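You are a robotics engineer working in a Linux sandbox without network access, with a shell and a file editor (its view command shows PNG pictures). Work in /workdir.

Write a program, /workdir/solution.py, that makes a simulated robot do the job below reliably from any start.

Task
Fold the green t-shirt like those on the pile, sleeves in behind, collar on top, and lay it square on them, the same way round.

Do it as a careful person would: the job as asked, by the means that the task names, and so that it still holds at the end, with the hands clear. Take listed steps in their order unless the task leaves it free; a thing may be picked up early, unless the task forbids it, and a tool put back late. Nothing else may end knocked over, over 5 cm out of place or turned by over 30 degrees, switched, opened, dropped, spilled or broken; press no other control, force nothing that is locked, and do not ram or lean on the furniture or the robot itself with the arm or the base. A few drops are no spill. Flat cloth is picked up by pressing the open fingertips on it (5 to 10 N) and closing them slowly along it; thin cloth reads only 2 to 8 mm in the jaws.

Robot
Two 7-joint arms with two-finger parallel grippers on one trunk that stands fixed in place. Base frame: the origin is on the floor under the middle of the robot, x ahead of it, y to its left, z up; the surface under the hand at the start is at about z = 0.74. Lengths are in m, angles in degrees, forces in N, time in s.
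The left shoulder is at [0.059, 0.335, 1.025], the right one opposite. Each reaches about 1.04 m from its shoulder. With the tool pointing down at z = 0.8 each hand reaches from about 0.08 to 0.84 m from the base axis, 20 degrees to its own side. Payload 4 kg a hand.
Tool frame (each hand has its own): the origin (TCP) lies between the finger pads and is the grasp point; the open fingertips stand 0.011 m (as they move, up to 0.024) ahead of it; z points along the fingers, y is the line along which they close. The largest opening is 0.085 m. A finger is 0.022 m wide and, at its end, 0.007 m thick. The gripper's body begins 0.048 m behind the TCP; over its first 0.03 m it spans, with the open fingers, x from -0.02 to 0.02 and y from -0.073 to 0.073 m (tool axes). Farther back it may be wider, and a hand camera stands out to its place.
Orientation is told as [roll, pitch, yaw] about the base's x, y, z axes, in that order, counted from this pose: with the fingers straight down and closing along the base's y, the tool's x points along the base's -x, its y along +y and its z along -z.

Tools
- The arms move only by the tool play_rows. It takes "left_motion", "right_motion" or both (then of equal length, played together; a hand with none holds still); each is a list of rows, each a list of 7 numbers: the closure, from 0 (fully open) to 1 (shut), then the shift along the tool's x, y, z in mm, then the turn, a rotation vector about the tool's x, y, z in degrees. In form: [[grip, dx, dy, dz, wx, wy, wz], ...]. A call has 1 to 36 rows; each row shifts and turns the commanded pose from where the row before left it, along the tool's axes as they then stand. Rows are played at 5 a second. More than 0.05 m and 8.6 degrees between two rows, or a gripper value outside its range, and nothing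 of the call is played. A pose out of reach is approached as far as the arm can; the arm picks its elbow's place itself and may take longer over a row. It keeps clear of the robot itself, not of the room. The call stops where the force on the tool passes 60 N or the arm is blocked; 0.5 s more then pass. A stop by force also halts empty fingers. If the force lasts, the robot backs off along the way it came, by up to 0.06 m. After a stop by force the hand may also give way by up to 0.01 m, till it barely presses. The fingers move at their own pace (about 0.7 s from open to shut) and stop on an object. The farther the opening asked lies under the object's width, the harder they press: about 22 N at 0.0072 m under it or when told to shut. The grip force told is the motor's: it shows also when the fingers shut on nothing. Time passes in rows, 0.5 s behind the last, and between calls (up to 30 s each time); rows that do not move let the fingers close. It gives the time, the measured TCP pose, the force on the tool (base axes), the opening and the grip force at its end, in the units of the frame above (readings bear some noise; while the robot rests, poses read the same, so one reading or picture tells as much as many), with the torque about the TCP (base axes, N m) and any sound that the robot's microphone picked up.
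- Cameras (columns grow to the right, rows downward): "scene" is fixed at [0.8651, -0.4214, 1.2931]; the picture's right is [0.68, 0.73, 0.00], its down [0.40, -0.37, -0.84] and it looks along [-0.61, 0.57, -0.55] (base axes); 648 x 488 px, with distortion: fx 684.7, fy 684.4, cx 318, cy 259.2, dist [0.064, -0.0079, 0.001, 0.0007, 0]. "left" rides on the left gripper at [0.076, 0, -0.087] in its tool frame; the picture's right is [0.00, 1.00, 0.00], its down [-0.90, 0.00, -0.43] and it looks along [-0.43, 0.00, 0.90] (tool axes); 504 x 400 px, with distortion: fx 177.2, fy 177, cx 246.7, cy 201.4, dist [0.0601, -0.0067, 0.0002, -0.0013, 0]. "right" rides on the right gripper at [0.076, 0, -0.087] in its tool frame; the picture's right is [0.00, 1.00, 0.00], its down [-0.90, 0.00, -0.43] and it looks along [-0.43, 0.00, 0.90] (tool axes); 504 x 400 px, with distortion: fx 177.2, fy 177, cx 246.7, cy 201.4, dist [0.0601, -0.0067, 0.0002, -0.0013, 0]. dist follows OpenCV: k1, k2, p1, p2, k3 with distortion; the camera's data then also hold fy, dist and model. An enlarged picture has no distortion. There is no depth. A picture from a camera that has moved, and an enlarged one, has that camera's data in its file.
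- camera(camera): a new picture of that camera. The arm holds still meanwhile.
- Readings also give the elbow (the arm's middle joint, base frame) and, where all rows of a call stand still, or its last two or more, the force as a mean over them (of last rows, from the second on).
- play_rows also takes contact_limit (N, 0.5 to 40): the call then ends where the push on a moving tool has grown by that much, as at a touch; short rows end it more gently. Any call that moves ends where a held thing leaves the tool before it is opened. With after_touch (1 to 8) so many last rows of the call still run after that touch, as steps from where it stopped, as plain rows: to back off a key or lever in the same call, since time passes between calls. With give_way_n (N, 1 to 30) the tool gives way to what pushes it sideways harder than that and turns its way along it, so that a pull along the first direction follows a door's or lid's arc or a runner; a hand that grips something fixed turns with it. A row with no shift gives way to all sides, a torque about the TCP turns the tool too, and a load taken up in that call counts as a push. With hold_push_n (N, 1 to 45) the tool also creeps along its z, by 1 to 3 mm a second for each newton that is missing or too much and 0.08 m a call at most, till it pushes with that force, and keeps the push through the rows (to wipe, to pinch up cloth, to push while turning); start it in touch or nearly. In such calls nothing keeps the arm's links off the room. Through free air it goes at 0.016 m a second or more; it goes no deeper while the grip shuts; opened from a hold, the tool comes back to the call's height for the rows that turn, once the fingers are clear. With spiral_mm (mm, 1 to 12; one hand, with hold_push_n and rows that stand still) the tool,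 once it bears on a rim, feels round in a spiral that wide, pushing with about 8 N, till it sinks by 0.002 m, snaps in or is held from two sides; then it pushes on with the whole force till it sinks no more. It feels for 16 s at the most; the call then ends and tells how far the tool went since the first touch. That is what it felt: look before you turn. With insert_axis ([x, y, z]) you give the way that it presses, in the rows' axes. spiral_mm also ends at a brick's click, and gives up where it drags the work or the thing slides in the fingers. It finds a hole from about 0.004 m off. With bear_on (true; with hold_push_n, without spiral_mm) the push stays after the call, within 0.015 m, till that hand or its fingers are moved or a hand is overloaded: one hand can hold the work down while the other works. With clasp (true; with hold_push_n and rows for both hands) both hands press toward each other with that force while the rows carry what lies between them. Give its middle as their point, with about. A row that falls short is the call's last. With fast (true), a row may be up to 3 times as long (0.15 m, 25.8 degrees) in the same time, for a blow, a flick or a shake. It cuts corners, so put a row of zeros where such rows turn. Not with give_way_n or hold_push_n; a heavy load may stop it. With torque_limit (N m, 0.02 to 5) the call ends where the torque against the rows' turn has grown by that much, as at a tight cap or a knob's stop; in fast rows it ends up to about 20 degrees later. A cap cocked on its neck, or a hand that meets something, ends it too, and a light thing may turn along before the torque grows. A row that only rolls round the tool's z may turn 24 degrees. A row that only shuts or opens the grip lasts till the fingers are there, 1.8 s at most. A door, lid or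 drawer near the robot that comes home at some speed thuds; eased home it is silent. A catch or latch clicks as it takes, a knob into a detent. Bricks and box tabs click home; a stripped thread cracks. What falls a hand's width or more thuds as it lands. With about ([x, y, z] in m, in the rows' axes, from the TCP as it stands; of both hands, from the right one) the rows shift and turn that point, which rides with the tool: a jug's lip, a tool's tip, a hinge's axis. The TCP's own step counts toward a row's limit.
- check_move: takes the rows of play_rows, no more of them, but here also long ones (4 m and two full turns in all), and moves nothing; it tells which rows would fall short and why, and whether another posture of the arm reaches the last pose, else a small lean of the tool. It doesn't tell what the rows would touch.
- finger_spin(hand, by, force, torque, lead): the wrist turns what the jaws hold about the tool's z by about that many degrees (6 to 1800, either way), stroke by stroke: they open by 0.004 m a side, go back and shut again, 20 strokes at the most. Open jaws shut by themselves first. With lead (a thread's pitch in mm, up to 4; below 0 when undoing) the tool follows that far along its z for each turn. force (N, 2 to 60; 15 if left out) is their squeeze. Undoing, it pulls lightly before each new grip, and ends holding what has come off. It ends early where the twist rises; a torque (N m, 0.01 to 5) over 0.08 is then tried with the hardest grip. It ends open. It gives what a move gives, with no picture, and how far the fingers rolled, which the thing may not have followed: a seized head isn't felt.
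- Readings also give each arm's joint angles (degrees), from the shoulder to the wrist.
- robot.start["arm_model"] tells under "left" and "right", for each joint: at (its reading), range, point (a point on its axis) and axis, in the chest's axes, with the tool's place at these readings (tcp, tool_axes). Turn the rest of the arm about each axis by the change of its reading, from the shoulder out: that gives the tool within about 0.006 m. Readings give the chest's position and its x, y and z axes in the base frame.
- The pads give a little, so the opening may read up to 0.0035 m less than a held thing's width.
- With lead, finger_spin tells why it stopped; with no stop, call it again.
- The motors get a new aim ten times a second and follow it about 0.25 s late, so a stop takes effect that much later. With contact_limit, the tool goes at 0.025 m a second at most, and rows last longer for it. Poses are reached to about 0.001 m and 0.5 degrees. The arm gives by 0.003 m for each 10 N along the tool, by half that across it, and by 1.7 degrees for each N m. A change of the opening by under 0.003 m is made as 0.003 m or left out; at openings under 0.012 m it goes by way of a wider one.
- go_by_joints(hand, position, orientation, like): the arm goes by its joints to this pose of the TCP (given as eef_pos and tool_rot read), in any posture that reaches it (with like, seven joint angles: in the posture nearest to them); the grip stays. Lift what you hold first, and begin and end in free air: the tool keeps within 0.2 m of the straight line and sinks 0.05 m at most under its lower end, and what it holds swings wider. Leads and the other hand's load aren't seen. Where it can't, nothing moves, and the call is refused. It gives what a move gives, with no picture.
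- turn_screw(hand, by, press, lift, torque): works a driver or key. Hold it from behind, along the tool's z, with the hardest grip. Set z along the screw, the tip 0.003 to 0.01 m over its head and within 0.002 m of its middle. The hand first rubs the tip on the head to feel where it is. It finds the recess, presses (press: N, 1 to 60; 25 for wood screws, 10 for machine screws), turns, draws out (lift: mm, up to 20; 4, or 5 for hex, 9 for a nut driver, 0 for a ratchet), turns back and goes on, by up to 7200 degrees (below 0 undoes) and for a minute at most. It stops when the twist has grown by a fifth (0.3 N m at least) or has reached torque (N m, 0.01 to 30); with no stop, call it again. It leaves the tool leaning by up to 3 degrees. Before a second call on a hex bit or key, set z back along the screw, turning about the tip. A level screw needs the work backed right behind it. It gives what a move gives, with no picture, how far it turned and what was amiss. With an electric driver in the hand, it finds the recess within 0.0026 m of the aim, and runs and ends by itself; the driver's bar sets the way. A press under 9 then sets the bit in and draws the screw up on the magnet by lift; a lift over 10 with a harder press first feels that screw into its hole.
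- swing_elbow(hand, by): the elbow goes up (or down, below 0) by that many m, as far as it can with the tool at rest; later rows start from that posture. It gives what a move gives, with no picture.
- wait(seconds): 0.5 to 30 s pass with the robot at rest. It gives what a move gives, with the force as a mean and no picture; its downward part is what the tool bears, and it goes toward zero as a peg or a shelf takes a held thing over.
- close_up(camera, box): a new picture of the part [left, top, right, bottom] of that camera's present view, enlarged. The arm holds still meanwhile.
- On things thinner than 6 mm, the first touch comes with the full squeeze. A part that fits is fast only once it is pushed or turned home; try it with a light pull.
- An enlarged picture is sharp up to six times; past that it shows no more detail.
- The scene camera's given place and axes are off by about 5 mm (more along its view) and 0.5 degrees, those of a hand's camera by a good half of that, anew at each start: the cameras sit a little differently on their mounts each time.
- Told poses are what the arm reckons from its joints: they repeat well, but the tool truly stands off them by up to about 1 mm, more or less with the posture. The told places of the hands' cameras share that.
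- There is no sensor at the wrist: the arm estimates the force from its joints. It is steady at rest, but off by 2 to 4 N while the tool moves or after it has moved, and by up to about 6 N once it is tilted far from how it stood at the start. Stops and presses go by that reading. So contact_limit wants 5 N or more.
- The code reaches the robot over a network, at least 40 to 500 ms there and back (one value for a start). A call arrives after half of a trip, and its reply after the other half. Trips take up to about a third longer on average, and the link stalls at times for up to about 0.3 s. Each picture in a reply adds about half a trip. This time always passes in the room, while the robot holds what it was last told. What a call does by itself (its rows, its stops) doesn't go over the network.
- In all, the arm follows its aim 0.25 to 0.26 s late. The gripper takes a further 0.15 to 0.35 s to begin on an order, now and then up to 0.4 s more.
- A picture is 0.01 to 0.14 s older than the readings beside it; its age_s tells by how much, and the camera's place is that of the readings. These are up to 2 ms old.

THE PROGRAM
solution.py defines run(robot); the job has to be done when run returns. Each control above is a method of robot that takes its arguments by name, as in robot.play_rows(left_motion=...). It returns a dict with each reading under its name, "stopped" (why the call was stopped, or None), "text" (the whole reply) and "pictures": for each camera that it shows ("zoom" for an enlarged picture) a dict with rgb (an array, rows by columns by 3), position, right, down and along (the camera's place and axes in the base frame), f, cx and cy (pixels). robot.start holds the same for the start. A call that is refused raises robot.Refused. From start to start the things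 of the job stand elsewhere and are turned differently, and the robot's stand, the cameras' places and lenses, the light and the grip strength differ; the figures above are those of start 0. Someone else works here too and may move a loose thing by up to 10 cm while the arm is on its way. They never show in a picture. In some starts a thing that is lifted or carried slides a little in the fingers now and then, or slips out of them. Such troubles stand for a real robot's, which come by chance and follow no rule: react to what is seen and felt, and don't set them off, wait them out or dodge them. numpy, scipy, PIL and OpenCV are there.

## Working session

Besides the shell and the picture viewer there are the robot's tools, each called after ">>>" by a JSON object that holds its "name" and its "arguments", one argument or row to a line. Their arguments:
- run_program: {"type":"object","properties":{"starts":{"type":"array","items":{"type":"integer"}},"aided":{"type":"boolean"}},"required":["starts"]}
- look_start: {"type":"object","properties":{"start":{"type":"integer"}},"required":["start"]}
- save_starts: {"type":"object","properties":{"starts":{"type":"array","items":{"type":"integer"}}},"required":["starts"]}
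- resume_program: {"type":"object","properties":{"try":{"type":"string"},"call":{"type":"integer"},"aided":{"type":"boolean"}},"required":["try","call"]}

Start 0 reads:
time: 0.0
left_eef_pos: [0.512, 0.1816, 1.0049]
left_tool_rot: [0.0, 0.1, 0.1]
left_contact_force: [0.0, 0.0, 0.0]
left_moment: [0.0, 0.0, 0.0]
left_grip_width: 0.0851
left_finger_force: 0.0
left_joint angles: [-8.0, 30.9, -43.2, 81.3, 21.2, 76.1, 143.8]
left_elbow: [0.269, 0.367, 1.388]
right_eef_pos: [0.4808, -0.254, 1.0017]
right_tool_rot: [0.0, -0.1, 0.0]
right_contact_force: [0.0, 0.0, 0.0]
right_moment: [0.0, 0.0, 0.0]
right_grip_width: 0.0851
right_finger_force: 0.1
right_joint angles: [-32.3, 35.0, -70.3, 91.0, 33.5, 78.0, 138.1]
right_elbow: [0.255, -0.464, 1.373]
chest position: [0.0001, 0.0, 1.0245]
chest axes: [[1.0, 0.0004, 0.0], [-0.0004, 1.0, 0.0], [0.0, 0.0, 1.0]]
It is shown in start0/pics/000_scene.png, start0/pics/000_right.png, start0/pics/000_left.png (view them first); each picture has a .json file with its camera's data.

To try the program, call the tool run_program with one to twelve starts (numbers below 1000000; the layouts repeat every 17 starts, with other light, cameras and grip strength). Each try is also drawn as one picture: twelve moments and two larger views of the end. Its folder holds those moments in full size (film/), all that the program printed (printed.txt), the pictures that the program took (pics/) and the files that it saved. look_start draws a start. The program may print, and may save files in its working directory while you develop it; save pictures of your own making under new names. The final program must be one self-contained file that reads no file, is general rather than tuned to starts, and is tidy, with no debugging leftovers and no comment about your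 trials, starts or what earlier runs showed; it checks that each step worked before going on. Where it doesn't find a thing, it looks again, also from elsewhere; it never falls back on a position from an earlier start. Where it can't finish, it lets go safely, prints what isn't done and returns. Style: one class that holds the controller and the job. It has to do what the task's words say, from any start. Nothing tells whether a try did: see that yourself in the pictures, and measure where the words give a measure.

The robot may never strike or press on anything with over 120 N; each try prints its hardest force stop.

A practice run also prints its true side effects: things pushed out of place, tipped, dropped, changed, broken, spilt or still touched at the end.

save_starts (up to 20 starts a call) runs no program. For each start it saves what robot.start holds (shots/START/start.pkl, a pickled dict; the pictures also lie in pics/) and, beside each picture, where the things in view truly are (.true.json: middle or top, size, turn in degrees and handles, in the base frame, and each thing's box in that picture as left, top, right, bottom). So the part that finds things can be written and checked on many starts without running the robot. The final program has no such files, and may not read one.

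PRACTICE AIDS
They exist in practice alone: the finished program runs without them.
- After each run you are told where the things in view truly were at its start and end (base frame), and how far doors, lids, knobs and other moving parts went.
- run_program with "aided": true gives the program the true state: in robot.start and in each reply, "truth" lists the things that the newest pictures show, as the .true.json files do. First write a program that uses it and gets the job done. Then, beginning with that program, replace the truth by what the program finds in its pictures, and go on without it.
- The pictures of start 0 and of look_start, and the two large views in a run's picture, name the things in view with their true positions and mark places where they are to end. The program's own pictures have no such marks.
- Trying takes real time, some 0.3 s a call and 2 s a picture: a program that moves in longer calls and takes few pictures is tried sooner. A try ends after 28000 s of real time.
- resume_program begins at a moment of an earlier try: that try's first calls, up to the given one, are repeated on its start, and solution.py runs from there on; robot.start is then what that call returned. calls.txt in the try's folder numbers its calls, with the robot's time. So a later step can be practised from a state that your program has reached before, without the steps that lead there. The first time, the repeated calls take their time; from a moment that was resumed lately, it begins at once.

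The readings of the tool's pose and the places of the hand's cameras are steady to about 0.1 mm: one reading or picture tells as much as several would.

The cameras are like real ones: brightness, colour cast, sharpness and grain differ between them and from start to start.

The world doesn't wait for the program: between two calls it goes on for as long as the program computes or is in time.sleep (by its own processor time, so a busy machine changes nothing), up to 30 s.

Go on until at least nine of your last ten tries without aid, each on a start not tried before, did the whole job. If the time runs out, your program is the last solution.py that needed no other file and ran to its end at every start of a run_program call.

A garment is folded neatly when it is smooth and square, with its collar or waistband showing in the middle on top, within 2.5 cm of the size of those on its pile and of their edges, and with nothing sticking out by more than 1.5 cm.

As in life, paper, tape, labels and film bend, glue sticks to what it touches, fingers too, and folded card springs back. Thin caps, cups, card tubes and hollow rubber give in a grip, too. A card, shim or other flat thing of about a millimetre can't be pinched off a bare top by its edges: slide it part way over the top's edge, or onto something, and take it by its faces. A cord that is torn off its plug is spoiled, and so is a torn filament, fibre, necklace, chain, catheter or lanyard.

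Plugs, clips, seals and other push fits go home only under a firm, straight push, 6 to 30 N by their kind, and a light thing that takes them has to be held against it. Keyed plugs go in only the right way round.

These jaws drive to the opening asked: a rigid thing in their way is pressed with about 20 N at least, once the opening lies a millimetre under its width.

```bash
cd /workdir; ls -laR . | head -50; nproc; free -g; python3 -c "import cv2, scipy, numpy; print(cv2.__version__, scipy.__version__, numpy.__version__)"
```

```text
.:
total 16
drwxr-xr-x  4 agent agent 4096 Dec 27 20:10 .
drwxr-xr-x 22 root  root  4096 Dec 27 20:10 ..
drwxr-xr-x  2 agent agent 4096 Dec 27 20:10 pics
drwxr-xr-x  3 agent agent 4096 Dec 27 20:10 start0

./pics:
total 8
drwxr-xr-x 2 agent agent 4096 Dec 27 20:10 .
drwxr-xr-x 4 agent agent 4096 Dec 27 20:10 ..

./start0:
total 12
drwxr-xr-x 3 agent agent 4096 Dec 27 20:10 .
drwxr-xr-x 4 agent agent 4096 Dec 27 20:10 ..
drwxr-xr-x 2 agent agent 4096 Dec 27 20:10 pics

./start0/pics:
total 992
drwxr-xr-x 2 agent agent   4096 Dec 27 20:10 .
drwxr-xr-x 3 agent agent   4096 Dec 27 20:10 ..
-rw-r--r-- 1 agent agent    274 Jan  1  1970 000_left.json
-rw-r--r-- 1 agent agent 272257 Jan  1  1970 000_left.png
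-rw-r--r-- 1 agent agent    277 Jan  1  1970 000_right.json
-rw-r--r-- 1 agent agent 256183 Jan  1  1970 000_right.png
-rw-r--r-- 1 agent agent    273 Jan  1  1970 000_scene.json
-rw-r--r-- 1 agent agent 462412 Jan  1  1970 000_scene.png
2
               total        used        free      shared  buff/cache   available
Mem:               3           0           3           0           0           3
Swap:              0           0           0
4.12.0 1.16.1 2.3.5
```

View /workdir/start0/pics/000_scene.png

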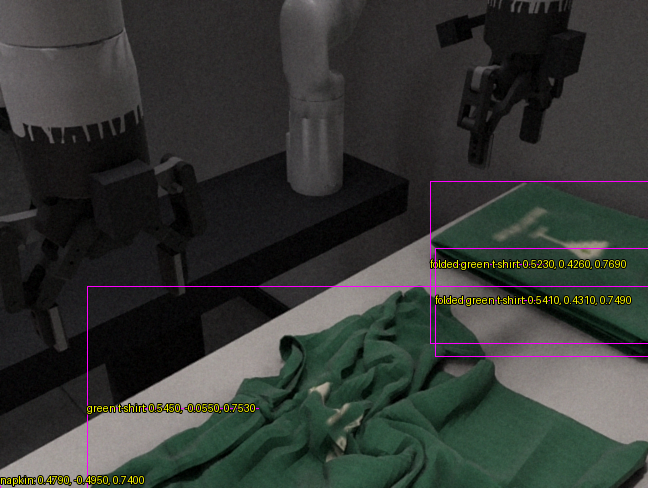

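View /workdir/start0/pics/000_left.png

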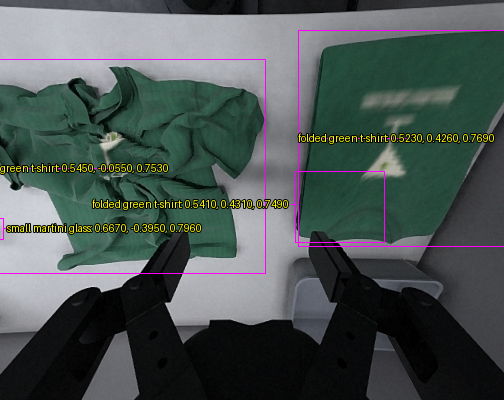

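View /workdir/start0/pics/000_right.png

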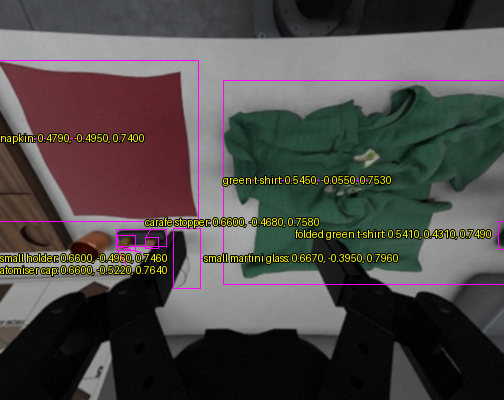

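>>> {"name": "save_starts", "arguments": {
  "starts": [0,1,2,3,4,5,6,7,8,9,10,11,12,13,14,15,16]
}}

```text
shots/0: start.pkl, pics/000_scene.true.json, pics/000_right.true.json, pics/000_left.true.json
shots/1: start.pkl, pics/000_scene.true.json, pics/000_right.true.json, pics/000_left.true.json
shots/2: start.pkl, pics/000_scene.true.json, pics/000_right.true.json, pics/000_left.true.json
shots/3: start.pkl, pics/000_scene.true.json, pics/000_right.true.json, pics/000_left.true.json
shots/4: start.pkl, pics/000_scene.true.json, pics/000_right.true.json, pics/000_left.true.json
shots/5: start.pkl, pics/000_scene.true.json, pics/000_right.true.json, pics/000_left.true.json
shots/6: start.pkl, pics/000_scene.true.json, pics/000_right.true.json, pics/000_left.true.json
shots/7: start.pkl, pics/000_scene.true.json, pics/000_right.true.json, pics/000_left.true.json
shots/8: start.pkl, pics/000_scene.true.json, pics/000_right.true.json, pics/000_left.true.json
shots/9: start.pkl, pics/000_scene.true.json, pics/000_right.true.json, pics/000_left.true.json
shots/10: start.pkl, pics/000_scene.true.json, pics/000_right.true.json, pics/000_left.true.json
shots/11: start.pkl, pics/000_scene.true.json, pics/000_right.true.json, pics/000_left.true.json
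shots/12: start.pkl, pics/000_scene.true.json, pics/000_right.true.json, pics/000_left.true.json
shots/13: start.pkl, pics/000_scene.true.json, pics/000_right.true.json, pics/000_left.true.json
shots/14: start.pkl, pics/000_scene.true.json, pics/000_right.true.json, pics/000_left.true.json
shots/15: start.pkl, pics/000_scene.true.json, pics/000_right.true.json, pics/000_left.true.json
shots/16: start.pkl, pics/000_scene.true.json, pics/000_right.true.json, pics/000_left.true.json
```

```bash
cd /workdir; cat start0/pics/*.json; ls -R . | head -80
```

```text
{"position": [0.4367, 0.1809, 1.0923], "right": [-0.0019, 1.0, -0.0018], "down": [0.9033, 0.0026, 0.429], "along": [0.429, -0.0008, -0.9033], "f": 177.2, "cx": 246.7, "cy": 201.4, "fy": 177.0, "dist": [0.0601, -0.0067, 0.0002, -0.0013, 0], "model": "radial", "age_s": 0.039}{"position": [0.4036, -0.2547, 1.0877], "right": [-0.0003, 1.0, -0.0021], "down": [0.9025, 0.0011, 0.4306], "along": [0.4306, -0.0017, -0.9025], "f": 177.2, "cx": 246.7, "cy": 201.4, "fy": 177.0, "dist": [0.0601, -0.0067, 0.0002, -0.0013, 0], "model": "radial", "age_s": 0.038}{"position": [0.8651, -0.4214, 1.2931], "right": [0.6799, 0.7333, 0.0], "down": [0.4024, -0.3732, -0.8359], "along": [-0.613, 0.5684, -0.5488], "f": 684.7, "cx": 318.0, "cy": 259.2, "fy": 684.4, "dist": [0.064, -0.0079, 0.001, 0.0007, 0], "model": "radial", "age_s": 0.023}.:
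pics
shots
start0

./pics:

./shots:
0
1
10
11
12
13
14
15
16
2
3
4
5
6
7
8
9

./shots/0:
pics
start.pkl

./shots/0/pics:
000_left.json
000_left.png
000_left.true.json
000_right.json
000_right.png
000_right.true.json
000_scene.json
000_scene.png
000_scene.true.json

./shots/1:
pics
start.pkl

./shots/1/pics:
000_left.json
000_left.png
000_left.true.json
000_right.json
000_right.png
000_right.true.json
000_scene.json
000_scene.png
000_scene.true.json

./shots/10:
pics
start.pkl

./shots/10/pics:
000_left.json
000_left.png
000_left.true.json
000_right.json
000_right.png
000_right.true.json
000_scene.json
000_scene.png
000_scene.true.json

./shots/11:
pics
start.pkl

./shots/11/pics:
000_left.json
000_left.png
000_left.true.json
000_right.json
```

```bash
cd /workdir; python3 -c "
import pickle,json
s=pickle.load(open('shots/0/start.pkl','rb'))
for k,v in s.items():
    if k=='pictures':
        for c,p in v.items(): print(c,{a:(b if a!='rgb' else b.shape) for a,b in p.items()})
    else: print(k,v)
print(open('shots/0/pics/000_left.true.json').read())
print(open('shots/0/pics/000_right.true.json').read())
"
python3 -c "
import cv2,numpy as np
for part,rng in enumerate([range(0,4),range(4,8),range(8,12),range(12,17)]):
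    rows=[]
    for i in rng:
        ims=[cv2.imread(f'shots/{i}/pics/000_{c}.png') for c in ['right','left','scene']]
        ims[2]=cv2.resize(ims[2],(531,400))
        cv2.putText(ims[0],str(i),(10,30),0,1,(0,255,255),2)
        rows.append(np.hstack(ims))
    cv2.imwrite(f'pics/ov{part}.png',np.vstack(rows))
"
```

```text
stopped None
text time: 0.0
left_eef_pos: [0.512, 0.1816, 1.0049]
left_tool_rot: [0.0, 0.1, 0.1]
left_contact_force: [0.0, 0.0, 0.0]
left_moment: [0.0, 0.0, 0.0]
left_grip_width: 0.0851
left_finger_force: 0.0
left_joint angles: [-8.0, 30.9, -43.2, 81.3, 21.2, 76.1, 143.8]
left_elbow: [0.269, 0.367, 1.388]
right_eef_pos: [0.4808, -0.254, 1.0017]
right_tool_rot: [0.0, -0.1, 0.0]
right_contact_force: [0.0, 0.0, 0.0]
right_moment: [0.0, 0.0, 0.0]
right_grip_width: 0.0851
right_finger_force: 0.1
right_joint angles: [-32.3, 35.0, -70.3, 91.0, 33.5, 78.0, 138.1]
right_elbow: [0.255, -0.464, 1.373]
chest position: [0.0001, 0.0, 1.0245]
chest axes: [[1.0, 0.0004, 0.0], [-0.0004, 1.0, 0.0], [0.0, 0.0, 1.0]]
time 0.0
left_eef_pos [0.512, 0.1816, 1.0049]
left_tool_rot [0.0, 0.1, 0.1]
left_contact_force [0.0, 0.0, 0.0]
left_moment [0.0, 0.0, 0.0]
left_grip_width 0.0851
left_finger_force 0.0
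left_joint angles [-8.0, 30.9, -43.2, 81.3, 21.2, 76.1, 143.8]
left_elbow [0.269, 0.367, 1.388]
right_eef_pos [0.4808, -0.254, 1.0017]
right_tool_rot [0.0, -0.1, 0.0]
right_contact_force [0.0, 0.0, 0.0]
right_moment [0.0, 0.0, 0.0]
right_grip_width 0.0851
right_finger_force 0.1
right_joint angles [-32.3, 35.0, -70.3, 91.0, 33.5, 78.0, 138.1]
right_elbow [0.255, -0.464, 1.373]
chest position [0.0001, 0.0, 1.0245]
chest axes [[1.0, 0.0004, 0.0], [-0.0004, 1.0, 0.0], [0.0, 0.0, 1.0]]
scene {'position': array([ 0.8651, -0.4214,  1.2931]), 'right': array([0.6799, 0.7333, 0.    ]), 'down': array([ 0.4024, -0.3732, -0.8359]), 'along': array([-0.613 ,  0.5684, -0.5488]), 'f': 684.7, 'cx': 318.0, 'cy': 259.2, 'fy': 684.4, 'dist': array([ 0.064 , -0.0079,  0.001 ,  0.0007,  0.    ]), 'model': 'radial', 'age_s': 0.023, 'rgb': (488, 648, 3)}
right {'position': array([ 0.4036, -0.2547,  1.0877]), 'right': array([-3.0e-04,  1.0e+00, -2.1e-03]), 'down': array([0.9025, 0.0011, 0.4306]), 'along': array([ 0.4306, -0.0017, -0.9025]), 'f': 177.2, 'cx': 246.7, 'cy': 201.4, 'fy': 177.0, 'dist': array([ 0.0601, -0.0067,  0.0002, -0.0013,  0.    ]), 'model': 'radial', 'age_s': 0.038, 'rgb': (400, 504, 3)}
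left {'position': array([0.4367, 0.1809, 1.0923]), 'right': array([-0.0019,  1.    , -0.0018]), 'down': array([0.9033, 0.0026, 0.429 ]), 'along': array([ 4.290e-01, -8.000e-04, -9.033e-01]), 'f': 177.2, 'cx': 246.7, 'cy': 201.4, 'fy': 177.0, 'dist': array([ 0.0601, -0.0067,  0.0002, -0.0013,  0.    ]), 'model': 'radial', 'age_s': 0.039, 'rgb': (400, 504, 3)}
arm_model {'left': {'at': [-8.04, 30.93, -43.2, 81.31, 21.24, 76.13, 143.75], 'range': [[-175.0, 175.0], [-126.0, 126.0], [-175.0, 175.0], [2.0, 145.0], [-175.0, 175.0], [-117.0, 117.0], [-175.0, 175.0]], 'point': [[0.06, 0.33, -0.1284], [0.0592, 0.3353, 0.0], [0.1654, 0.3568, 0.1805], [0.2694, 0.3668, 0.3632], [0.4297, 0.2423, 0.3152], [0.5126, 0.1814, 0.2897], [0.5124, 0.1814, 0.1223]], 'axis': [[0.0, 0.0, -1.0], [-0.1399, 0.9902, 0.0], [0.5089, 0.0719, 0.8578], [0.4795, 0.8039, -0.3518], [0.7836, -0.5727, -0.2407], [0.59, 0.8074, -0.0002], [-0.0009, 0.0004, -1.0]], 'slides': [False, False, False, False, False, False, False], 'tcp': [0.5122, 0.1814, -0.0198], 'tool_axes': [[-1.0, -0.0015, 0.0009], [-0.0015, 1.0, 0.0004], [-0.0009, 0.0004, -1.0]]}, 'right': {'at': [-32.29, 34.99, -70.3, 91.0, 33.54, 77.98, 138.06], 'range': [[-175.0, 175.0], [-126.0, 126.0], [-175.0, 175.0], [2.0, 145.0], [-175.0, 175.0], [-117.0, 117.0], [-175.0, 175.0]], 'point': [[0.06, -0.33, -0.1284], [0.0571, -0.3345, 0.0], [0.1557, -0.4044, 0.1724], [0.2547, -0.4644, 0.3482], [0.4034, -0.3237, 0.3083], [0.4803, -0.2543, 0.2863], [0.4804, -0.2542, 0.1189]], 'axis': [[0.0, 0.0, 1.0], [0.5342, 0.8454, 0.0], [-0.4847, 0.3063, -0.8193], [-0.472, 0.697, 0.5399], [-0.7278, -0.6537, 0.2076], [-0.6683, 0.7439, -0.0008], [-0.001, 0.0001, 1.0]], 'slides': [False, False, False, False, False, False, False], 'tcp': [0.4805, -0.2542, -0.0232], 'tool_axes':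 [[-1.0, 0.0001, -0.001], [0.0001, 1.0, -0.0001], [0.001, -0.0001, -1.0]]}}
{"time_s": 0.0, "things": [{"name": "green t-shirt", "centre": [0.545, -0.055, 0.753], "corners": [[0.407, 0.196, 0.762], [0.409, -0.287, 0.756], [0.768, -0.266, 0.757], [0.739, 0.151, 0.766]], "top_z": 0.79, "own_corners": [[0.748, -0.272, 0.742], [0.734, 0.151, 0.741], [0.41, 0.195, 0.751], [0.444, -0.291, 0.777]], "lies_open": 0.45, "neck": [0.408, -0.049, 0.742], "box": [-23, 59, 265, 273]}, {"name": "small martini glass", "centre": [0.667, -0.395, 0.796], "size": [0.058, 0.055, 0.112], "yaw": 90.0, "tilt": 0, "foot_top_z": [0.74, 0.852], "box": [-19, 218, 3, 239]}, {"name": "folded green t-shirt", "centre": [0.523, 0.426, 0.769], "size": [0.286, 0.372, 0.02], "yaw": -89.0, "tilt": 0, "foot_top_z": [0.76, 0.779], "box": [298, 30, 515, 246]}, {"name": "napkin", "centre": [0.479, -0.495, 0.74], "corners": [[0.345, -0.359, 0.741], [0.341, -0.619, 0.742], [0.604, -0.626, 0.741], [0.608, -0.366, 0.741]], "top_z": 0.742, "own_corners": [[0.345, -0.359, 0.741], [0.341, -0.619, 0.742], [0.604, -0.626, 0.741], [0.608, -0.366, 0.741]], "lies_open": 1.0}, {"name": "folded green t-shirt", "centre": [0.541, 0.431, 0.749], "size": [0.286, 0.372, 0.02], "yaw": -91.0, "tilt": 0, "foot_top_z": [0.736, 0.762], "box": [295, 171, 384, 242]}, {"name": "carafe stopper", "centre": [0.66, -0.468, 0.758], "size": [0.022, 0.022, 0.024], "yaw": 90.0, "tilt": 0, "foot_top_z": [0.746, 0.77]}, {"name": "small holder", "centre": [0.66, -0.496, 0.746], "size": [0.1, 0.036, 0.012], "yaw": -90.0, "tilt": 0, "foot_top_z": [0.74, 0.752]}, {"name": "atomiser cap", "centre": [0.66, -0.522, 0.764], "size": [0.021, 0.021, 0.024], "yaw": 90.0, "tilt": 0, "foot_top_z": [0.752, 0.776]}]}
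{"time_s": 0.0, "things": [{"name": "green t-shirt", "centre": [0.545, -0.055, 0.753], "corners": [[0.407, 0.196, 0.762], [0.409, -0.287, 0.756], [0.768, -0.266, 0.757], [0.739, 0.151, 0.766]], "top_z": 0.79, "own_corners": [[0.748, -0.272, 0.742], [0.734, 0.151, 0.741], [0.41, 0.195, 0.751], [0.444, -0.291, 0.777]], "lies_open": 0.45, "neck": [0.408, -0.049, 0.742], "box": [223, 80, 512, 284]}, {"name": "small martini glass", "centre": [0.667, -0.395, 0.796], "size": [0.058, 0.055, 0.112], "yaw": 90.0, "tilt": 0, "foot_top_z": [0.74, 0.852], "box": [173, 228, 200, 288]}, {"name": "folded green t-shirt", "centre": [0.523, 0.426, 0.769], "size": [0.286, 0.372, 0.02], "yaw": -89.0, "tilt": 0, "foot_top_z": [0.76, 0.779]}, {"name": "napkin", "centre": [0.479, -0.495, 0.74], "corners": [[0.345, -0.359, 0.741], [0.341, -0.619, 0.742], [0.604, -0.626, 0.741], [0.608, -0.366, 0.741]], "top_z": 0.742, "own_corners": [[0.345, -0.359, 0.741], [0.341, -0.619, 0.742], [0.604, -0.626, 0.741], [0.608, -0.366, 0.741]], "lies_open": 1.0, "box": [-3, 60, 198, 221]}, {"name": "folded green t-shirt", "centre": [0.541, 0.431, 0.749], "size": [0.286, 0.372, 0.02], "yaw": -91.0, "tilt": 0, "foot_top_z": [0.736, 0.762], "box": [498, 221, 510, 249]}, {"name": "carafe stopper", "centre": [0.66, -0.468, 0.758], "size": [0.022, 0.022, 0.024], "yaw": 90.0, "tilt": 0, "foot_top_z": [0.746, 0.77], "box": [145, 237, 158, 248]}, {"name": "small holder", "centre": [0.66, -0.496, 0.746], "size": [0.1, 0.036, 0.012], "yaw": -90.0, "tilt": 0, "foot_top_z": [0.74, 0.752], "box": [116, 229, 166, 246]}, {"name": "atomiser cap", "centre": [0.66, -0.522, 0.764], "size": [0.021, 0.021, 0.024], "yaw": 90.0, "tilt": 0, "foot_top_z": [0.752, 0.776], "box": [117, 235, 135, 250]}]}
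```

View /workdir/pics/ov0.png

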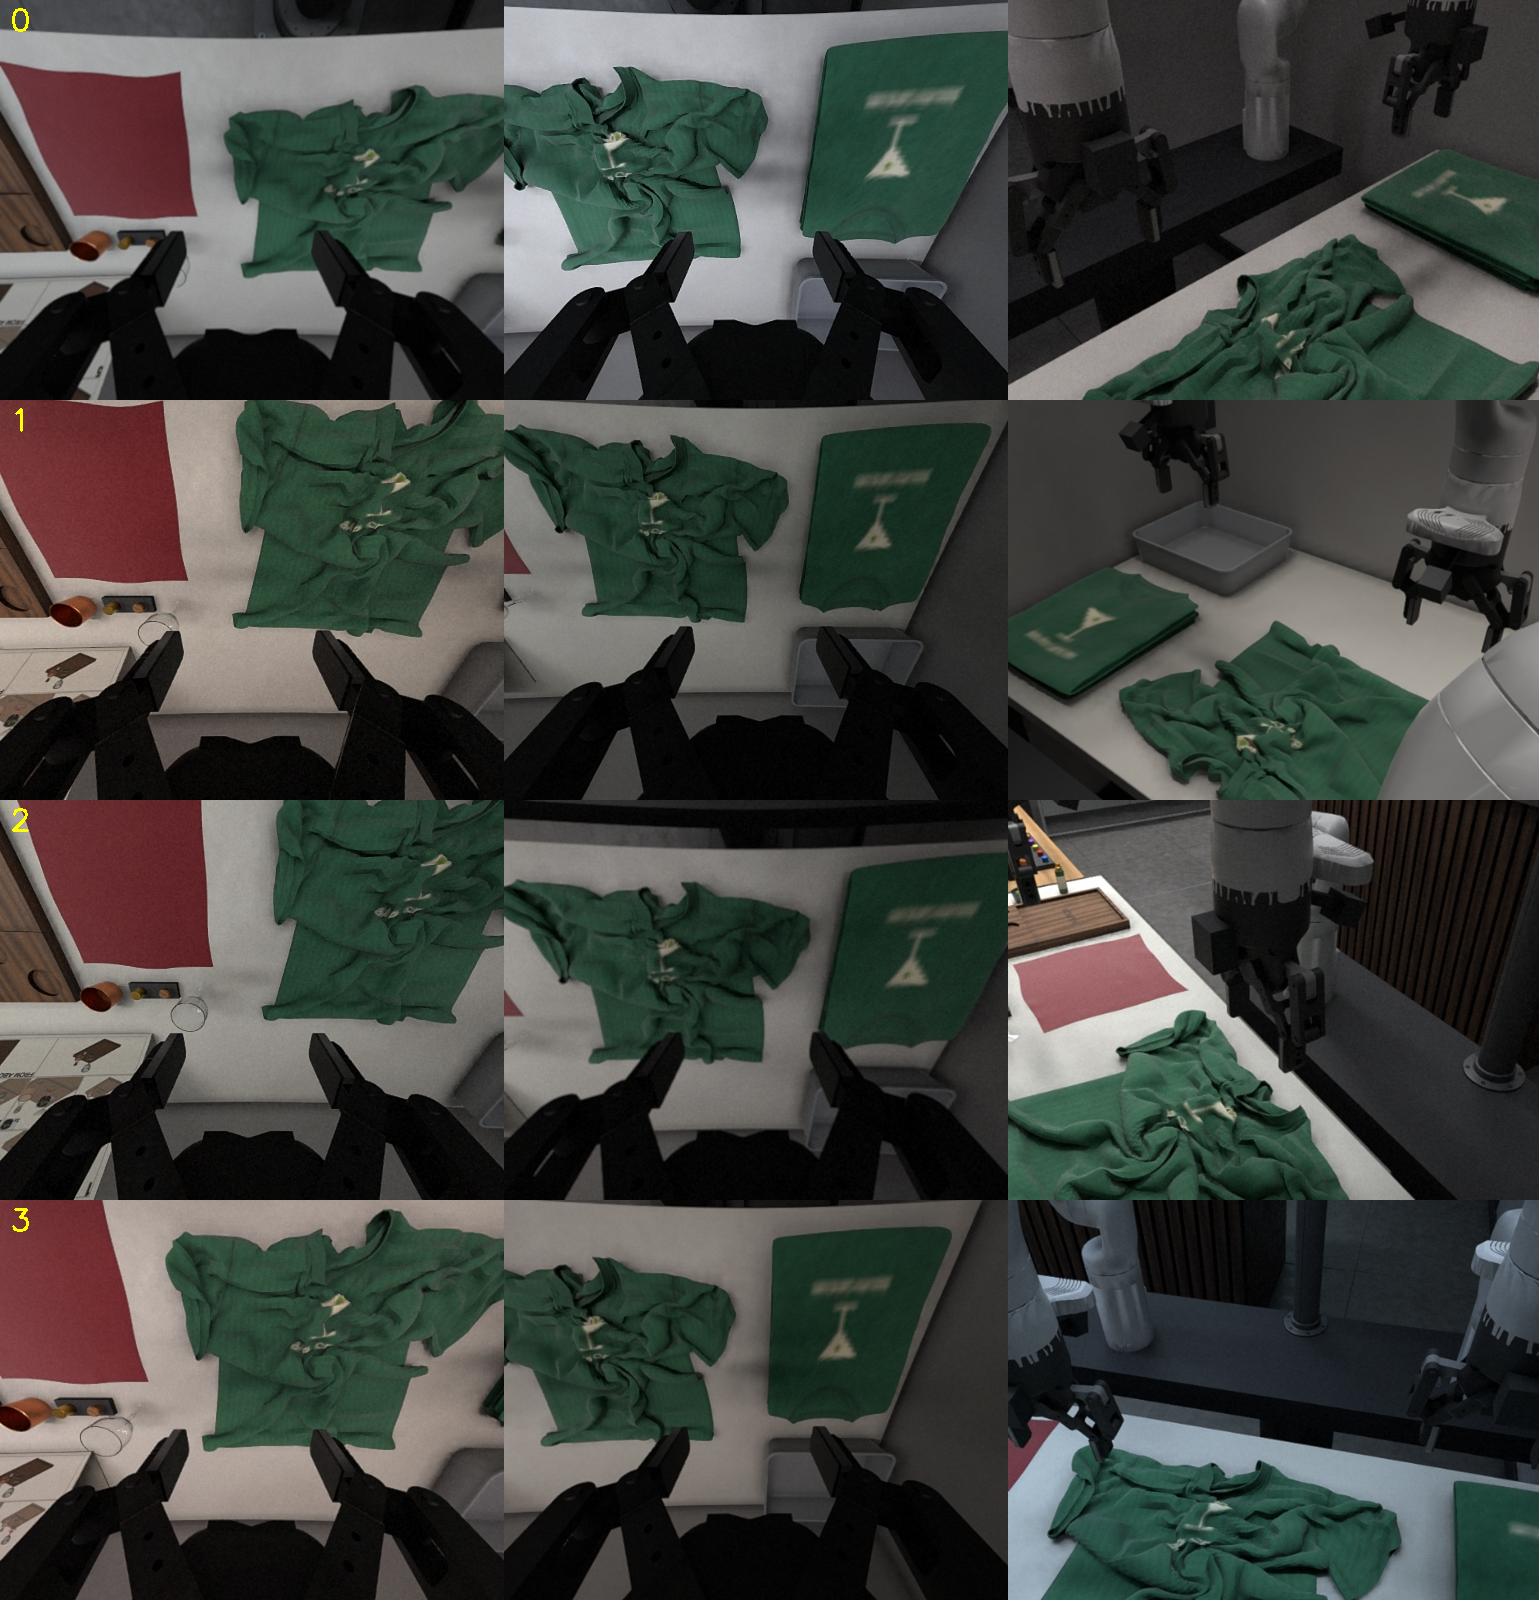

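```bash
cd /workdir; python3 -c "
import json,glob
for i in range(17):
    th={}
    for c in ['left','right','scene']:
        for t in json.load(open(f'shots/{i}/pics/000_{c}.true.json'))['things']:
            th[(t['name'],tuple(t['centre']))]=t
    print(i)
    for k,t in th.items():
        if t['name']=='green t-shirt': print('   ',t['centre'],t['own_corners'],t['lies_open'],t['neck'])
        elif 'folded' in t['name']: print('   pile',t['centre'],t['size'],t['yaw'])
    print('   ',[(k[0],k[1][:2]) for k in th if 'shirt' not in k[0]])
"
python3 -c "
import cv2,numpy as np
rows=[]
ims=[]
for i in range(4,17):
    im=cv2.imread(f'shots/{i}/pics/000_left.png')[:330]
    cv2.putText(im,str(i),(10,30),0,1,(0,255,255),2)
    ims.append(cv2.resize(im,None,fx=.75,fy=.75,interpolation=cv2.INTER_AREA))
while len(ims)%4: ims.append(ims[0]*0)
cv2.imwrite('pics/ov.png',np.vstack([np.hstack(ims[k:k+4]) for k in range(0,len(ims),4)]))
"
```

```text
0
    [0.545, -0.055, 0.753] [[0.748, -0.272, 0.742], [0.734, 0.151, 0.741], [0.41, 0.195, 0.751], [0.444, -0.291, 0.777]] 0.45 [0.408, -0.049, 0.742]
   pile [0.523, 0.426, 0.769] [0.286, 0.372, 0.02] -89.0
   pile [0.541, 0.431, 0.749] [0.286, 0.372, 0.02] -91.0
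    [('small martini glass', (0.667, -0.395)), ('napkin', (0.479, -0.495)), ('carafe stopper', (0.66, -0.468)), ('small holder', (0.66, -0.496)), ('atomiser cap', (0.66, -0.522))]
1
    [0.415, -0.084, 0.753] [[0.589, -0.326, 0.742], [0.628, 0.093, 0.741], [0.315, 0.182, 0.75], [0.284, -0.305, 0.777]] 0.45 [0.281, -0.06, 0.742]
   pile [0.423, 0.376, 0.769] [0.286, 0.372, 0.02] -89.0
   pile [0.441, 0.381, 0.749] [0.286, 0.372, 0.02] -91.0
    [('small martini glass', (0.567, -0.445)), ('carafe stopper', (0.56, -0.518)), ('napkin', (0.379, -0.545)), ('small holder', (0.56, -0.546)), ('atomiser cap', (0.56, -0.572))]
2
    [0.42, -0.125, 0.753] [[0.603, -0.36, 0.742], [0.624, 0.061, 0.741], [0.308, 0.136, 0.751], [0.298, -0.352, 0.777]] 0.45 [0.284, -0.107, 0.742]
   pile [0.409, 0.329, 0.769] [0.286, 0.372, 0.02] -88.0
   pile [0.425, 0.336, 0.749] [0.286, 0.372, 0.02] -90.0
    [('small martini glass', (0.567, -0.495)), ('carafe stopper', (0.56, -0.568)), ('atomiser cap', (0.56, -0.622)), ('small holder', (0.56, -0.596)), ('napkin', (0.378, -0.595)), ('copper cup', (0.567, -0.696))]
3
    [0.497, -0.049, 0.753] [[0.69, -0.276, 0.742], [0.697, 0.148, 0.741], [0.376, 0.208, 0.75], [0.385, -0.28, 0.777]] 0.45 [0.361, -0.036, 0.742]
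   pile [0.473, 0.426, 0.769] [0.286, 0.372, 0.02] -89.0
   pile [0.491, 0.431, 0.749] [0.286, 0.372, 0.02] -91.0
    [('small martini glass', (0.617, -0.395)), ('carafe stopper', (0.61, -0.468)), ('small holder', (0.61, -0.496)), ('napkin', (0.429, -0.495)), ('atomiser cap', (0.61, -0.522))]
4
    [0.498, -0.005, 0.753] [[0.702, -0.221, 0.742], [0.684, 0.2, 0.741], [0.363, 0.246, 0.75], [0.398, -0.241, 0.777]] 0.45 [0.361, 0.001, 0.742]
   pile [0.46, 0.479, 0.769] [0.286, 0.372, 0.02] -90.0
   pile [0.477, 0.482, 0.749] [0.286, 0.372, 0.02] -93.0
    [('small martini glass', (0.617, -0.345)), ('napkin', (0.428, -0.445)), ('carafe stopper', (0.61, -0.418))]
5
    [0.445, -0.116, 0.753] [[0.674, -0.307, 0.742], [0.608, 0.112, 0.741], [0.282, 0.116, 0.75], [0.374, -0.362, 0.778]] 0.45 [0.308, -0.127, 0.742]
   pile [0.423, 0.376, 0.769] [0.286, 0.372, 0.02] -89.0
   pile [0.441, 0.381, 0.749] [0.286, 0.372, 0.02] -91.0
    [('small martini glass', (0.567, -0.445)), ('carafe stopper', (0.56, -0.518)), ('small holder', (0.56, -0.546)), ('atomiser cap', (0.56, -0.572)), ('napkin', (0.379, -0.545))]
6
    [0.402, -0.023, 0.753] [[0.601, -0.244, 0.742], [0.595, 0.18, 0.741], [0.272, 0.23, 0.751], [0.296, -0.257, 0.777]] 0.45 [0.265, -0.014, 0.742]
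   pile [0.424, 0.426, 0.769] [0.286, 0.372, 0.02] -89.0
   pile [0.441, 0.431, 0.749] [0.286, 0.372, 0.02] -91.0
    [('small martini glass', (0.567, -0.395)), ('laundry basket', (0.78, 0.44))]
7
    [0.538, -0.135, 0.753] [[0.718, -0.372, 0.742], [0.747, 0.051, 0.741], [0.43, 0.129, 0.75], [0.414, -0.359, 0.778]] 0.46 [0.402, -0.115, 0.742]
   pile [0.523, 0.326, 0.769] [0.286, 0.372, 0.02] -89.0
   pile [0.541, 0.331, 0.749] [0.286, 0.372, 0.02] -91.0
    [('small martini glass', (0.667, -0.495))]
8
    [0.42, 0.023, 0.753] [[0.624, -0.194, 0.742], [0.606, 0.226, 0.741], [0.285, 0.273, 0.75], [0.32, -0.213, 0.778]] 0.45 [0.283, 0.028, 0.742]
   pile [0.415, 0.482, 0.769] [0.286, 0.372, 0.02] -89.0
   pile [0.433, 0.488, 0.749] [0.286, 0.372, 0.02] -91.0
    [('small martini glass', (0.567, -0.345)), ('carafe stopper', (0.56, -0.418)), ('napkin', (0.378, -0.445))]
9
    [0.485, -0.133, 0.753] [[0.673, -0.364, 0.742], [0.688, 0.06, 0.741], [0.368, 0.126, 0.751], [0.368, -0.361, 0.777]] 0.45 [0.349, -0.117, 0.742]
   pile [0.475, 0.332, 0.769] [0.286, 0.372, 0.02] -88.0
   pile [0.491, 0.338, 0.749] [0.286, 0.372, 0.02] -90.0
    [('small martini glass', (0.617, -0.495)), ('carafe stopper', (0.61, -0.568)), ('small holder', (0.61, -0.596)), ('atomiser cap', (0.61, -0.622)), ('napkin', (0.428, -0.595)), ('copper cup', (0.617, -0.696))]
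10
    [0.399, 0.082, 0.753] [[0.594, -0.144, 0.742], [0.594, 0.277, 0.741], [0.276, 0.338, 0.75], [0.289, -0.15, 0.777]] 0.45 [0.263, 0.093, 0.742]
   pile [0.423, 0.526, 0.769] [0.286, 0.372, 0.02] -89.0
   pile [0.44, 0.531, 0.749] [0.286, 0.372, 0.02] -91.0
    [('small martini glass', (0.567, -0.295)), ('carafe stopper', (0.56, -0.368))]
11
    [0.539, -0.054, 0.753] [[0.74, -0.274, 0.742], [0.728, 0.147, 0.741], [0.408, 0.199, 0.75], [0.435, -0.289, 0.777]] 0.45 [0.402, -0.046, 0.742]
   pile [0.523, 0.424, 0.769] [0.286, 0.372, 0.02] -86.0
   pile [0.539, 0.433, 0.749] [0.286, 0.372, 0.02] -89.0
    [('small martini glass', (0.667, -0.395)), ('carafe stopper', (0.66, -0.468)), ('napkin', (0.478, -0.495)), ('small holder', (0.66, -0.496)), ('atomiser cap', (0.66, -0.522))]
12
    [0.556, 0.074, 0.753] [[0.743, -0.158, 0.742], [0.757, 0.263, 0.741], [0.44, 0.333, 0.751], [0.438, -0.154, 0.778]] 0.45 [0.42, 0.09, 0.742]
   pile [0.523, 0.526, 0.769] [0.286, 0.372, 0.02] -89.0
   pile [0.54, 0.531, 0.749] [0.286, 0.372, 0.02] -91.0
    [('small martini glass', (0.667, -0.295)), ('napkin', (0.479, -0.395)), ('carafe stopper', (0.66, -0.368))]
13
    [0.404, 0.051, 0.753] [[0.599, -0.174, 0.742], [0.599, 0.246, 0.741], [0.279, 0.305, 0.752], [0.294, -0.182, 0.776]] 0.45 [0.267, 0.062, 0.743]
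   pile [0.423, 0.476, 0.769] [0.286, 0.372, 0.02] -89.0
   pile [0.44, 0.481, 0.749] [0.286, 0.372, 0.02] -91.0
    [('small martini glass', (0.567, -0.345)), ('carafe stopper', (0.56, -0.418)), ('small holder', (0.56, -0.446)), ('atomiser cap', (0.56, -0.472)), ('napkin', (0.379, -0.445))]
14
    [0.414, 0.036, 0.753] [[0.634, -0.165, 0.742], [0.584, 0.253, 0.741], [0.26, 0.276, 0.75], [0.332, -0.207, 0.778]] 0.45 [0.276, 0.031, 0.742]
   pile [0.423, 0.526, 0.769] [0.286, 0.372, 0.02] -89.0
   pile [0.44, 0.531, 0.749] [0.286, 0.372, 0.02] -91.0
    [('small martini glass', (0.567, -0.295)), ('carafe stopper', (0.56, -0.368))]
15
    [0.453, -0.142, 0.753] [[0.653, -0.363, 0.742], [0.644, 0.058, 0.741], [0.324, 0.111, 0.75], [0.348, -0.376, 0.777]] 0.45 [0.317, -0.133, 0.742]
   pile [0.421, 0.33, 0.769] [0.286, 0.372, 0.02] -89.0
   pile [0.439, 0.335, 0.749] [0.286, 0.372, 0.02] -92.0
    [('small martini glass', (0.567, -0.495)), ('carafe stopper', (0.56, -0.568)), ('atomiser cap', (0.56, -0.622)), ('small holder', (0.56, -0.596)), ('napkin', (0.378, -0.595)), ('laundry basket', (0.78, 0.34)), ('copper cup', (0.567, -0.696))]
16
    [0.404, 0.101, 0.753] [[0.599, -0.124, 0.742], [0.599, 0.296, 0.741], [0.279, 0.355, 0.752], [0.294, -0.132, 0.776]] 0.45 [0.267, 0.111, 0.743]
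   pile [0.415, 0.533, 0.769] [0.286, 0.372, 0.02] -89.0
   pile [0.432, 0.538, 0.749] [0.286, 0.372, 0.02] -92.0
    [('laundry basket', (0.78, 0.54)), ('small martini glass', (0.567, -0.295))]
```

View /workdir/pics/ov.png

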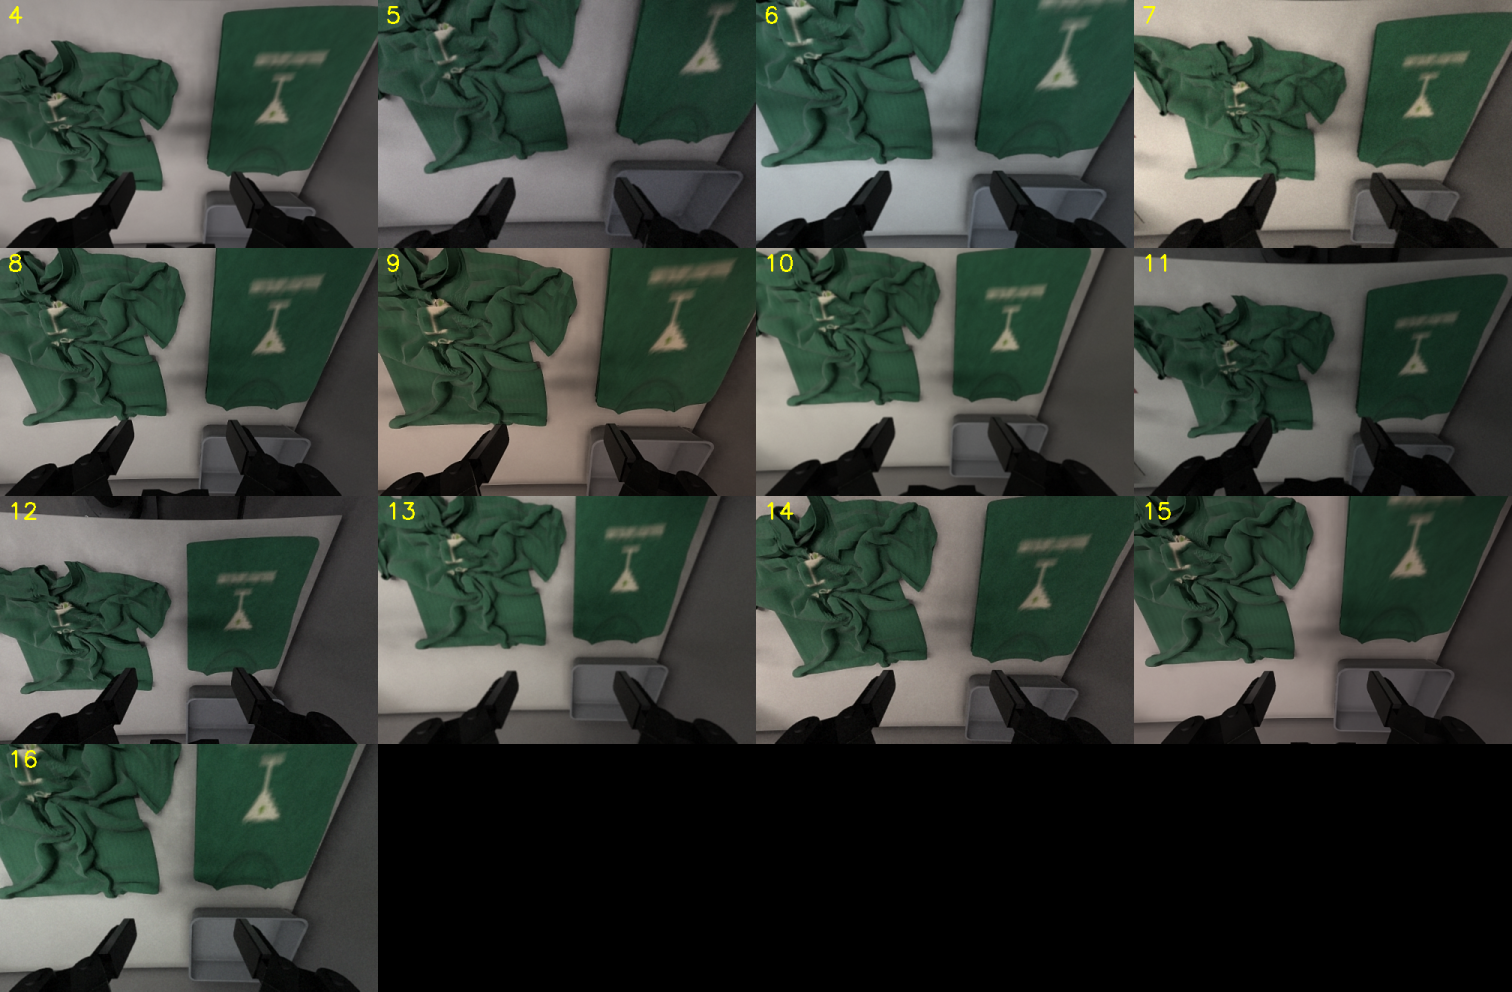

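```bash
mkdir -p /workdir/dev && cd /workdir && cat > dev/base.py <<'EOF'
import time, pickle
import numpy as np
import cv2
from scipy.spatial.transform import Rotation as Rot

DOWN = np.diag([-1.0, 1.0, -1.0])
HANDS = ("left", "right")

def ori(roll=0.0, pitch=0.0, yaw=0.0):
    return Rot.from_euler("xyz", [roll, pitch, yaw], degrees=True).as_matrix() @ DOWN

class Base:
    def __init__(self, robot):
        self.robot = robot
        self.state = robot.start
        self.grip = {h: (0.0 if robot.start[h + "_grip_width"] > 0.08 else 1.0 if robot.start[h + "_finger_force"] > 5 else 1 - robot.start[h + "_grip_width"] / 0.085) for h in HANDS}
        self.n = 0

    def pos(self, h):
        return np.array(self.state[h + "_eef_pos"], float)

    def rot(self, h):
        return ori(*self.state[h + "_tool_rot"])

    def brief(self, tag=""):
        s = self.state
        print(tag, "t=%.1f" % s["time"], s["stopped"] or "", *["%s p%s r%s F%s w%.4f f%.0f" % (h[0].upper(), s[h + "_eef_pos"], s[h + "_tool_rot"], s[h + "_contact_force"], s[h + "_grip_width"], s[h + "_finger_force"]) for h in HANDS], sep=" | ")

    def rows(self, h, poses):
        p, R = self.pos(h), self.rot(h)
        out = []
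        for q, Q, g in poses:
            out.append([float(g), *(R.T @ (q - p) * 1000).tolist(), *Rot.from_matrix(R.T @ Q).as_rotvec(degrees=True).tolist()])
            p, R = q, Q
        return out

    def play(self, paths, **kw):
        n = len(next(iter(paths.values())))
        rows = {h: self.rows(h, paths[h]) for h in paths}
        for i in range(0, n, 36):
            self.state = self.robot.play_rows(**{h + "_motion": rows[h][i:i + 36] for h in rows}, **kw)
            for h in rows:
                self.grip[h] = rows[h][i:i + 36][-1][0]
            if self.state["stopped"]:
                break
        return self.state["stopped"]

    def go(self, *legs, step=0.04, turn=8.0, **kw):
        """legs: dicts hand -> (pos, rot, grip), None keeps."""
        hands = {h for leg in legs for h in leg if h in HANDS}
        cur = {h: (self.pos(h), self.rot(h), self.grip[h]) for h in hands}
        paths = {h: [] for h in hands}
        for leg in legs:
            goal, n = {}, leg.get("rows", 1)
            for h in hands:
                t = tuple(leg.get(h, ())) + (None,) * 3
                p = cur[h][0] if t[0] is None else np.array(t[0], float)
                R = cur[h][1] if t[1] is None else t[1]
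                g = cur[h][2] if t[2] is None else t[2]
                w = Rot.from_matrix(cur[h][1].T @ R).as_rotvec()
                goal[h] = (p, R, g, w)
                n = max(n, int(np.ceil(np.linalg.norm(p - cur[h][0]) / leg.get("step", step))), int(np.ceil(np.degrees(np.linalg.norm(w)) / turn)))
            for h in hands:
                p, R, g, w = goal[h]
                for k in range(1, n + 1):
                    a = k / n
                    paths[h].append((cur[h][0] + a * (p - cur[h][0]), cur[h][1] @ Rot.from_rotvec(a * w).as_matrix(), cur[h][2] + a * (g - cur[h][2])))
                cur[h] = (p, R, g)
        return self.play(paths, **kw)

    def snap(self, cam, tag=None):
        r = self.robot.camera(camera=cam)
        pic = r["pictures"][cam]
        if tag:
            pickle.dump({"pic": pic, "truth": r.get("truth")}, open(tag + ".pkl", "wb"))
        return pic
EOF
cat > dev/e1.py <<'EOF'
def run(robot):
    b = Base(robot)
    print(robot.start.get("truth"))
    t=time.time()
    b.go({"left": ([0.55, 0.25, 1.3], ori(0, 15, 0)), "right": ([0.55, -0.25, 1.3], ori(0, 15, 0))})
    b.brief("up"); print(b.state["text"]); print(b.state.keys(), b.state["pictures"].keys())
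    b.snap("left", "a_left"); b.snap("right", "a_right"); b.snap("scene", "a_scene")
    r = robot.close_up(camera="right", box=[200, 60, 450, 260])
    print(r["text"]); print({k: (v if k != "rgb" else v.shape) for k, v in r["pictures"]["zoom"].items()})
    pickle.dump({"pic": r["pictures"]["zoom"]}, open("a_zoom.pkl", "wb"))
    b.go({"left": ([0.5, 0.3, 1.3], ori(0, 0, 0)), "right": ([0.4, -0.05, 1.35], ori(0, 0, 0))})
    b.brief("up")
    b.snap("left", "b_left"); b.snap("right", "b_right")
    print(time.time()-t)
EOF
cat dev/base.py dev/e1.py > solution.py
```

```text
(no output)
```

>>> {"name": "run_program", "arguments": {
  "starts": [0],
  "aided": true
}}

```text
start 0: the program ran to its end; ended at 7 s after 8 calls; force stops 0; side effects: none; picture: runs/002_start0/film.png
truly, at the start (base frame, m): green t-shirt middle [0.545, -0.055, 0.753], its own corners (two of the hem, then the upper outer ends) [[0.748, -0.272, 0.742], [0.734, 0.151, 0.741], [0.41, 0.195, 0.751], [0.444, -0.291, 0.777]], the middle of its top edge [0.408, -0.049, 0.742], 45% lying open; small martini glass middle [0.667, -0.395, 0.796], turned 90.0 degrees; folded green t-shirt middle [0.523, 0.426, 0.769], turned -89.0 degrees; napkin middle [0.479, -0.495, 0.74], its own corners [[0.345, -0.359, 0.741], [0.341, -0.619, 0.742], [0.604, -0.626, 0.741], [0.608, -0.366, 0.741]], 100% lying open; folded green t-shirt middle [0.541, 0.431, 0.749], turned -91.0 degrees; carafe stopper middle [0.66, -0.468, 0.758], turned 90.0 degrees; small holder middle [0.66, -0.496, 0.746], turned -90.0 degrees; atomiser cap middle [0.66, -0.522, 0.764], turned 90.0 degrees
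truly, at the end (base frame, m): green t-shirt middle [0.545, -0.055, 0.753], its own corners (two of the hem, then the upper outer ends) [[0.748, -0.272, 0.742], [0.734, 0.151, 0.741], [0.41, 0.195, 0.751], [0.444, -0.291, 0.777]], the middle of its top edge [0.408, -0.049, 0.742], 45% lying open; small martini glass middle [0.667, -0.395, 0.796], turned 90.0 degrees
': [0.746, 0.77]}, {'name': 'small holder', 'centre': [0.66, -0.496, 0.746], 'size': [0.1, 0.036, 0.012], 'yaw': -90.0, 'tilt': 0, 'foot_top_z': [0.74, 0.752]}, {'name': 'atomiser cap', 'centre': [0.66, -0.522, 0.764], 'size': [0.021, 0.021, 0.024], 'yaw': 90.0, 'tilt': 0, 'foot_top_z': [0.752, 0.776]}]
up | t=3.8 |  | L p[0.5328, 0.2222, 1.1792] r[-0.4, 7.3, 0.0] F[0.2, 0.0, -1.2] w0.0851 f0 | R p[0.5224, -0.2525, 1.1891] r[0.3, 7.3, 0.3] F[-0.7, 0.0, -0.9] w0.0851 f0
time: 3.8
left_eef_pos: [0.5328, 0.2222, 1.1792]
left_tool_rot: [-0.4, 7.3, 0.0]
left_contact_force: [0.2, 0.0, -1.2]
left_moment: [0.02, 0.11, -0.12]
left_grip_width: 0.0851
left_finger_force: 0.1
left_joint angles: [5.2, 33.8, -17.9, 36.8, 7.8, 117.3, 162.3]
left_elbow: [0.292, 0.3148, 1.375]
left hand out of reach, approached as far as the arm can: row 5 (row 5: joint 6 at its end (1 is at the shoulder); short by 0.01 m and 2.0 degrees)
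right_eef_pos: [0.5224, -0.2525, 1.1891]
right_tool_rot: [0.3, 7.3, 0.3]
right_contact_force: [-0.7, 0.0, -0.9]
right_moment: [-0.02, -0.06, -0.09]
right_grip_width: 0.0851
right_finger_force: 0.1
right_joint angles: [1.8, 31.3, -17.4, 39.2, 7.3, 117.4, 165.9]
right_elbow: [0.2771, -0.3289, 1.3852]
left joints allow a turn about the tool's z of: [10.0, -350.0]
right joints allow a turn about the tool's z of: [0.0, 0.0]
chest position: [0.0001, 0.0, 1.0245]
chest axes: [[1.0, 0.0, 0.0], [0.0, 1.0, 0.0], [0.0, 0.0, 1.0]]
dict_keys(['stopped', 'text', 'time', 'left_eef_pos', 'left_tool_rot', 'left_contact_force', 'left_moment', 'left_grip_width', 'left_finger_force', 'left_joint angles', 'left_elbow', 'left hand out of reach, approached as far as the arm can', 'right_eef_pos', 'right_tool_rot', 'right_contact_force', 'right_moment', 'right_grip_width', 'right_finger_force', 'right_joint angles', 'right_elbow', "left joints allow a turn about the tool's z of", "right joints allow a turn about the tool's z of", 'chest position', 'chest axes', 'truth', 'pictures']) dict_keys([])
2.03 times; it has an f, cx and cy of its own
{'position': array([ 0.4571, -0.2538,  1.2838]), 'right': array([-0.0035,  1.    ,  0.0034]), 'down': array([0.9502, 0.0023, 0.3117]), 'along': array([ 0.3116,  0.0044, -0.9502]), 'f': 360.3, 'cx': 103.8, 'cy': 277.5, 'age_s': 0.044, 'rgb': (396, 504, 3)}
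up | t=6.2 |  | L p[0.5294, 0.2302, 1.1906] r[-0.5, 6.5, 0.0] F[0.4, -2.2, -0.9] w0.0851 f0 | R p[0.5224, -0.2526, 1.1888] r[0.3, 7.3, 0.3] F[-0.8, -0.1, -0.9] w0.0851 f0
10.456149578094482
```

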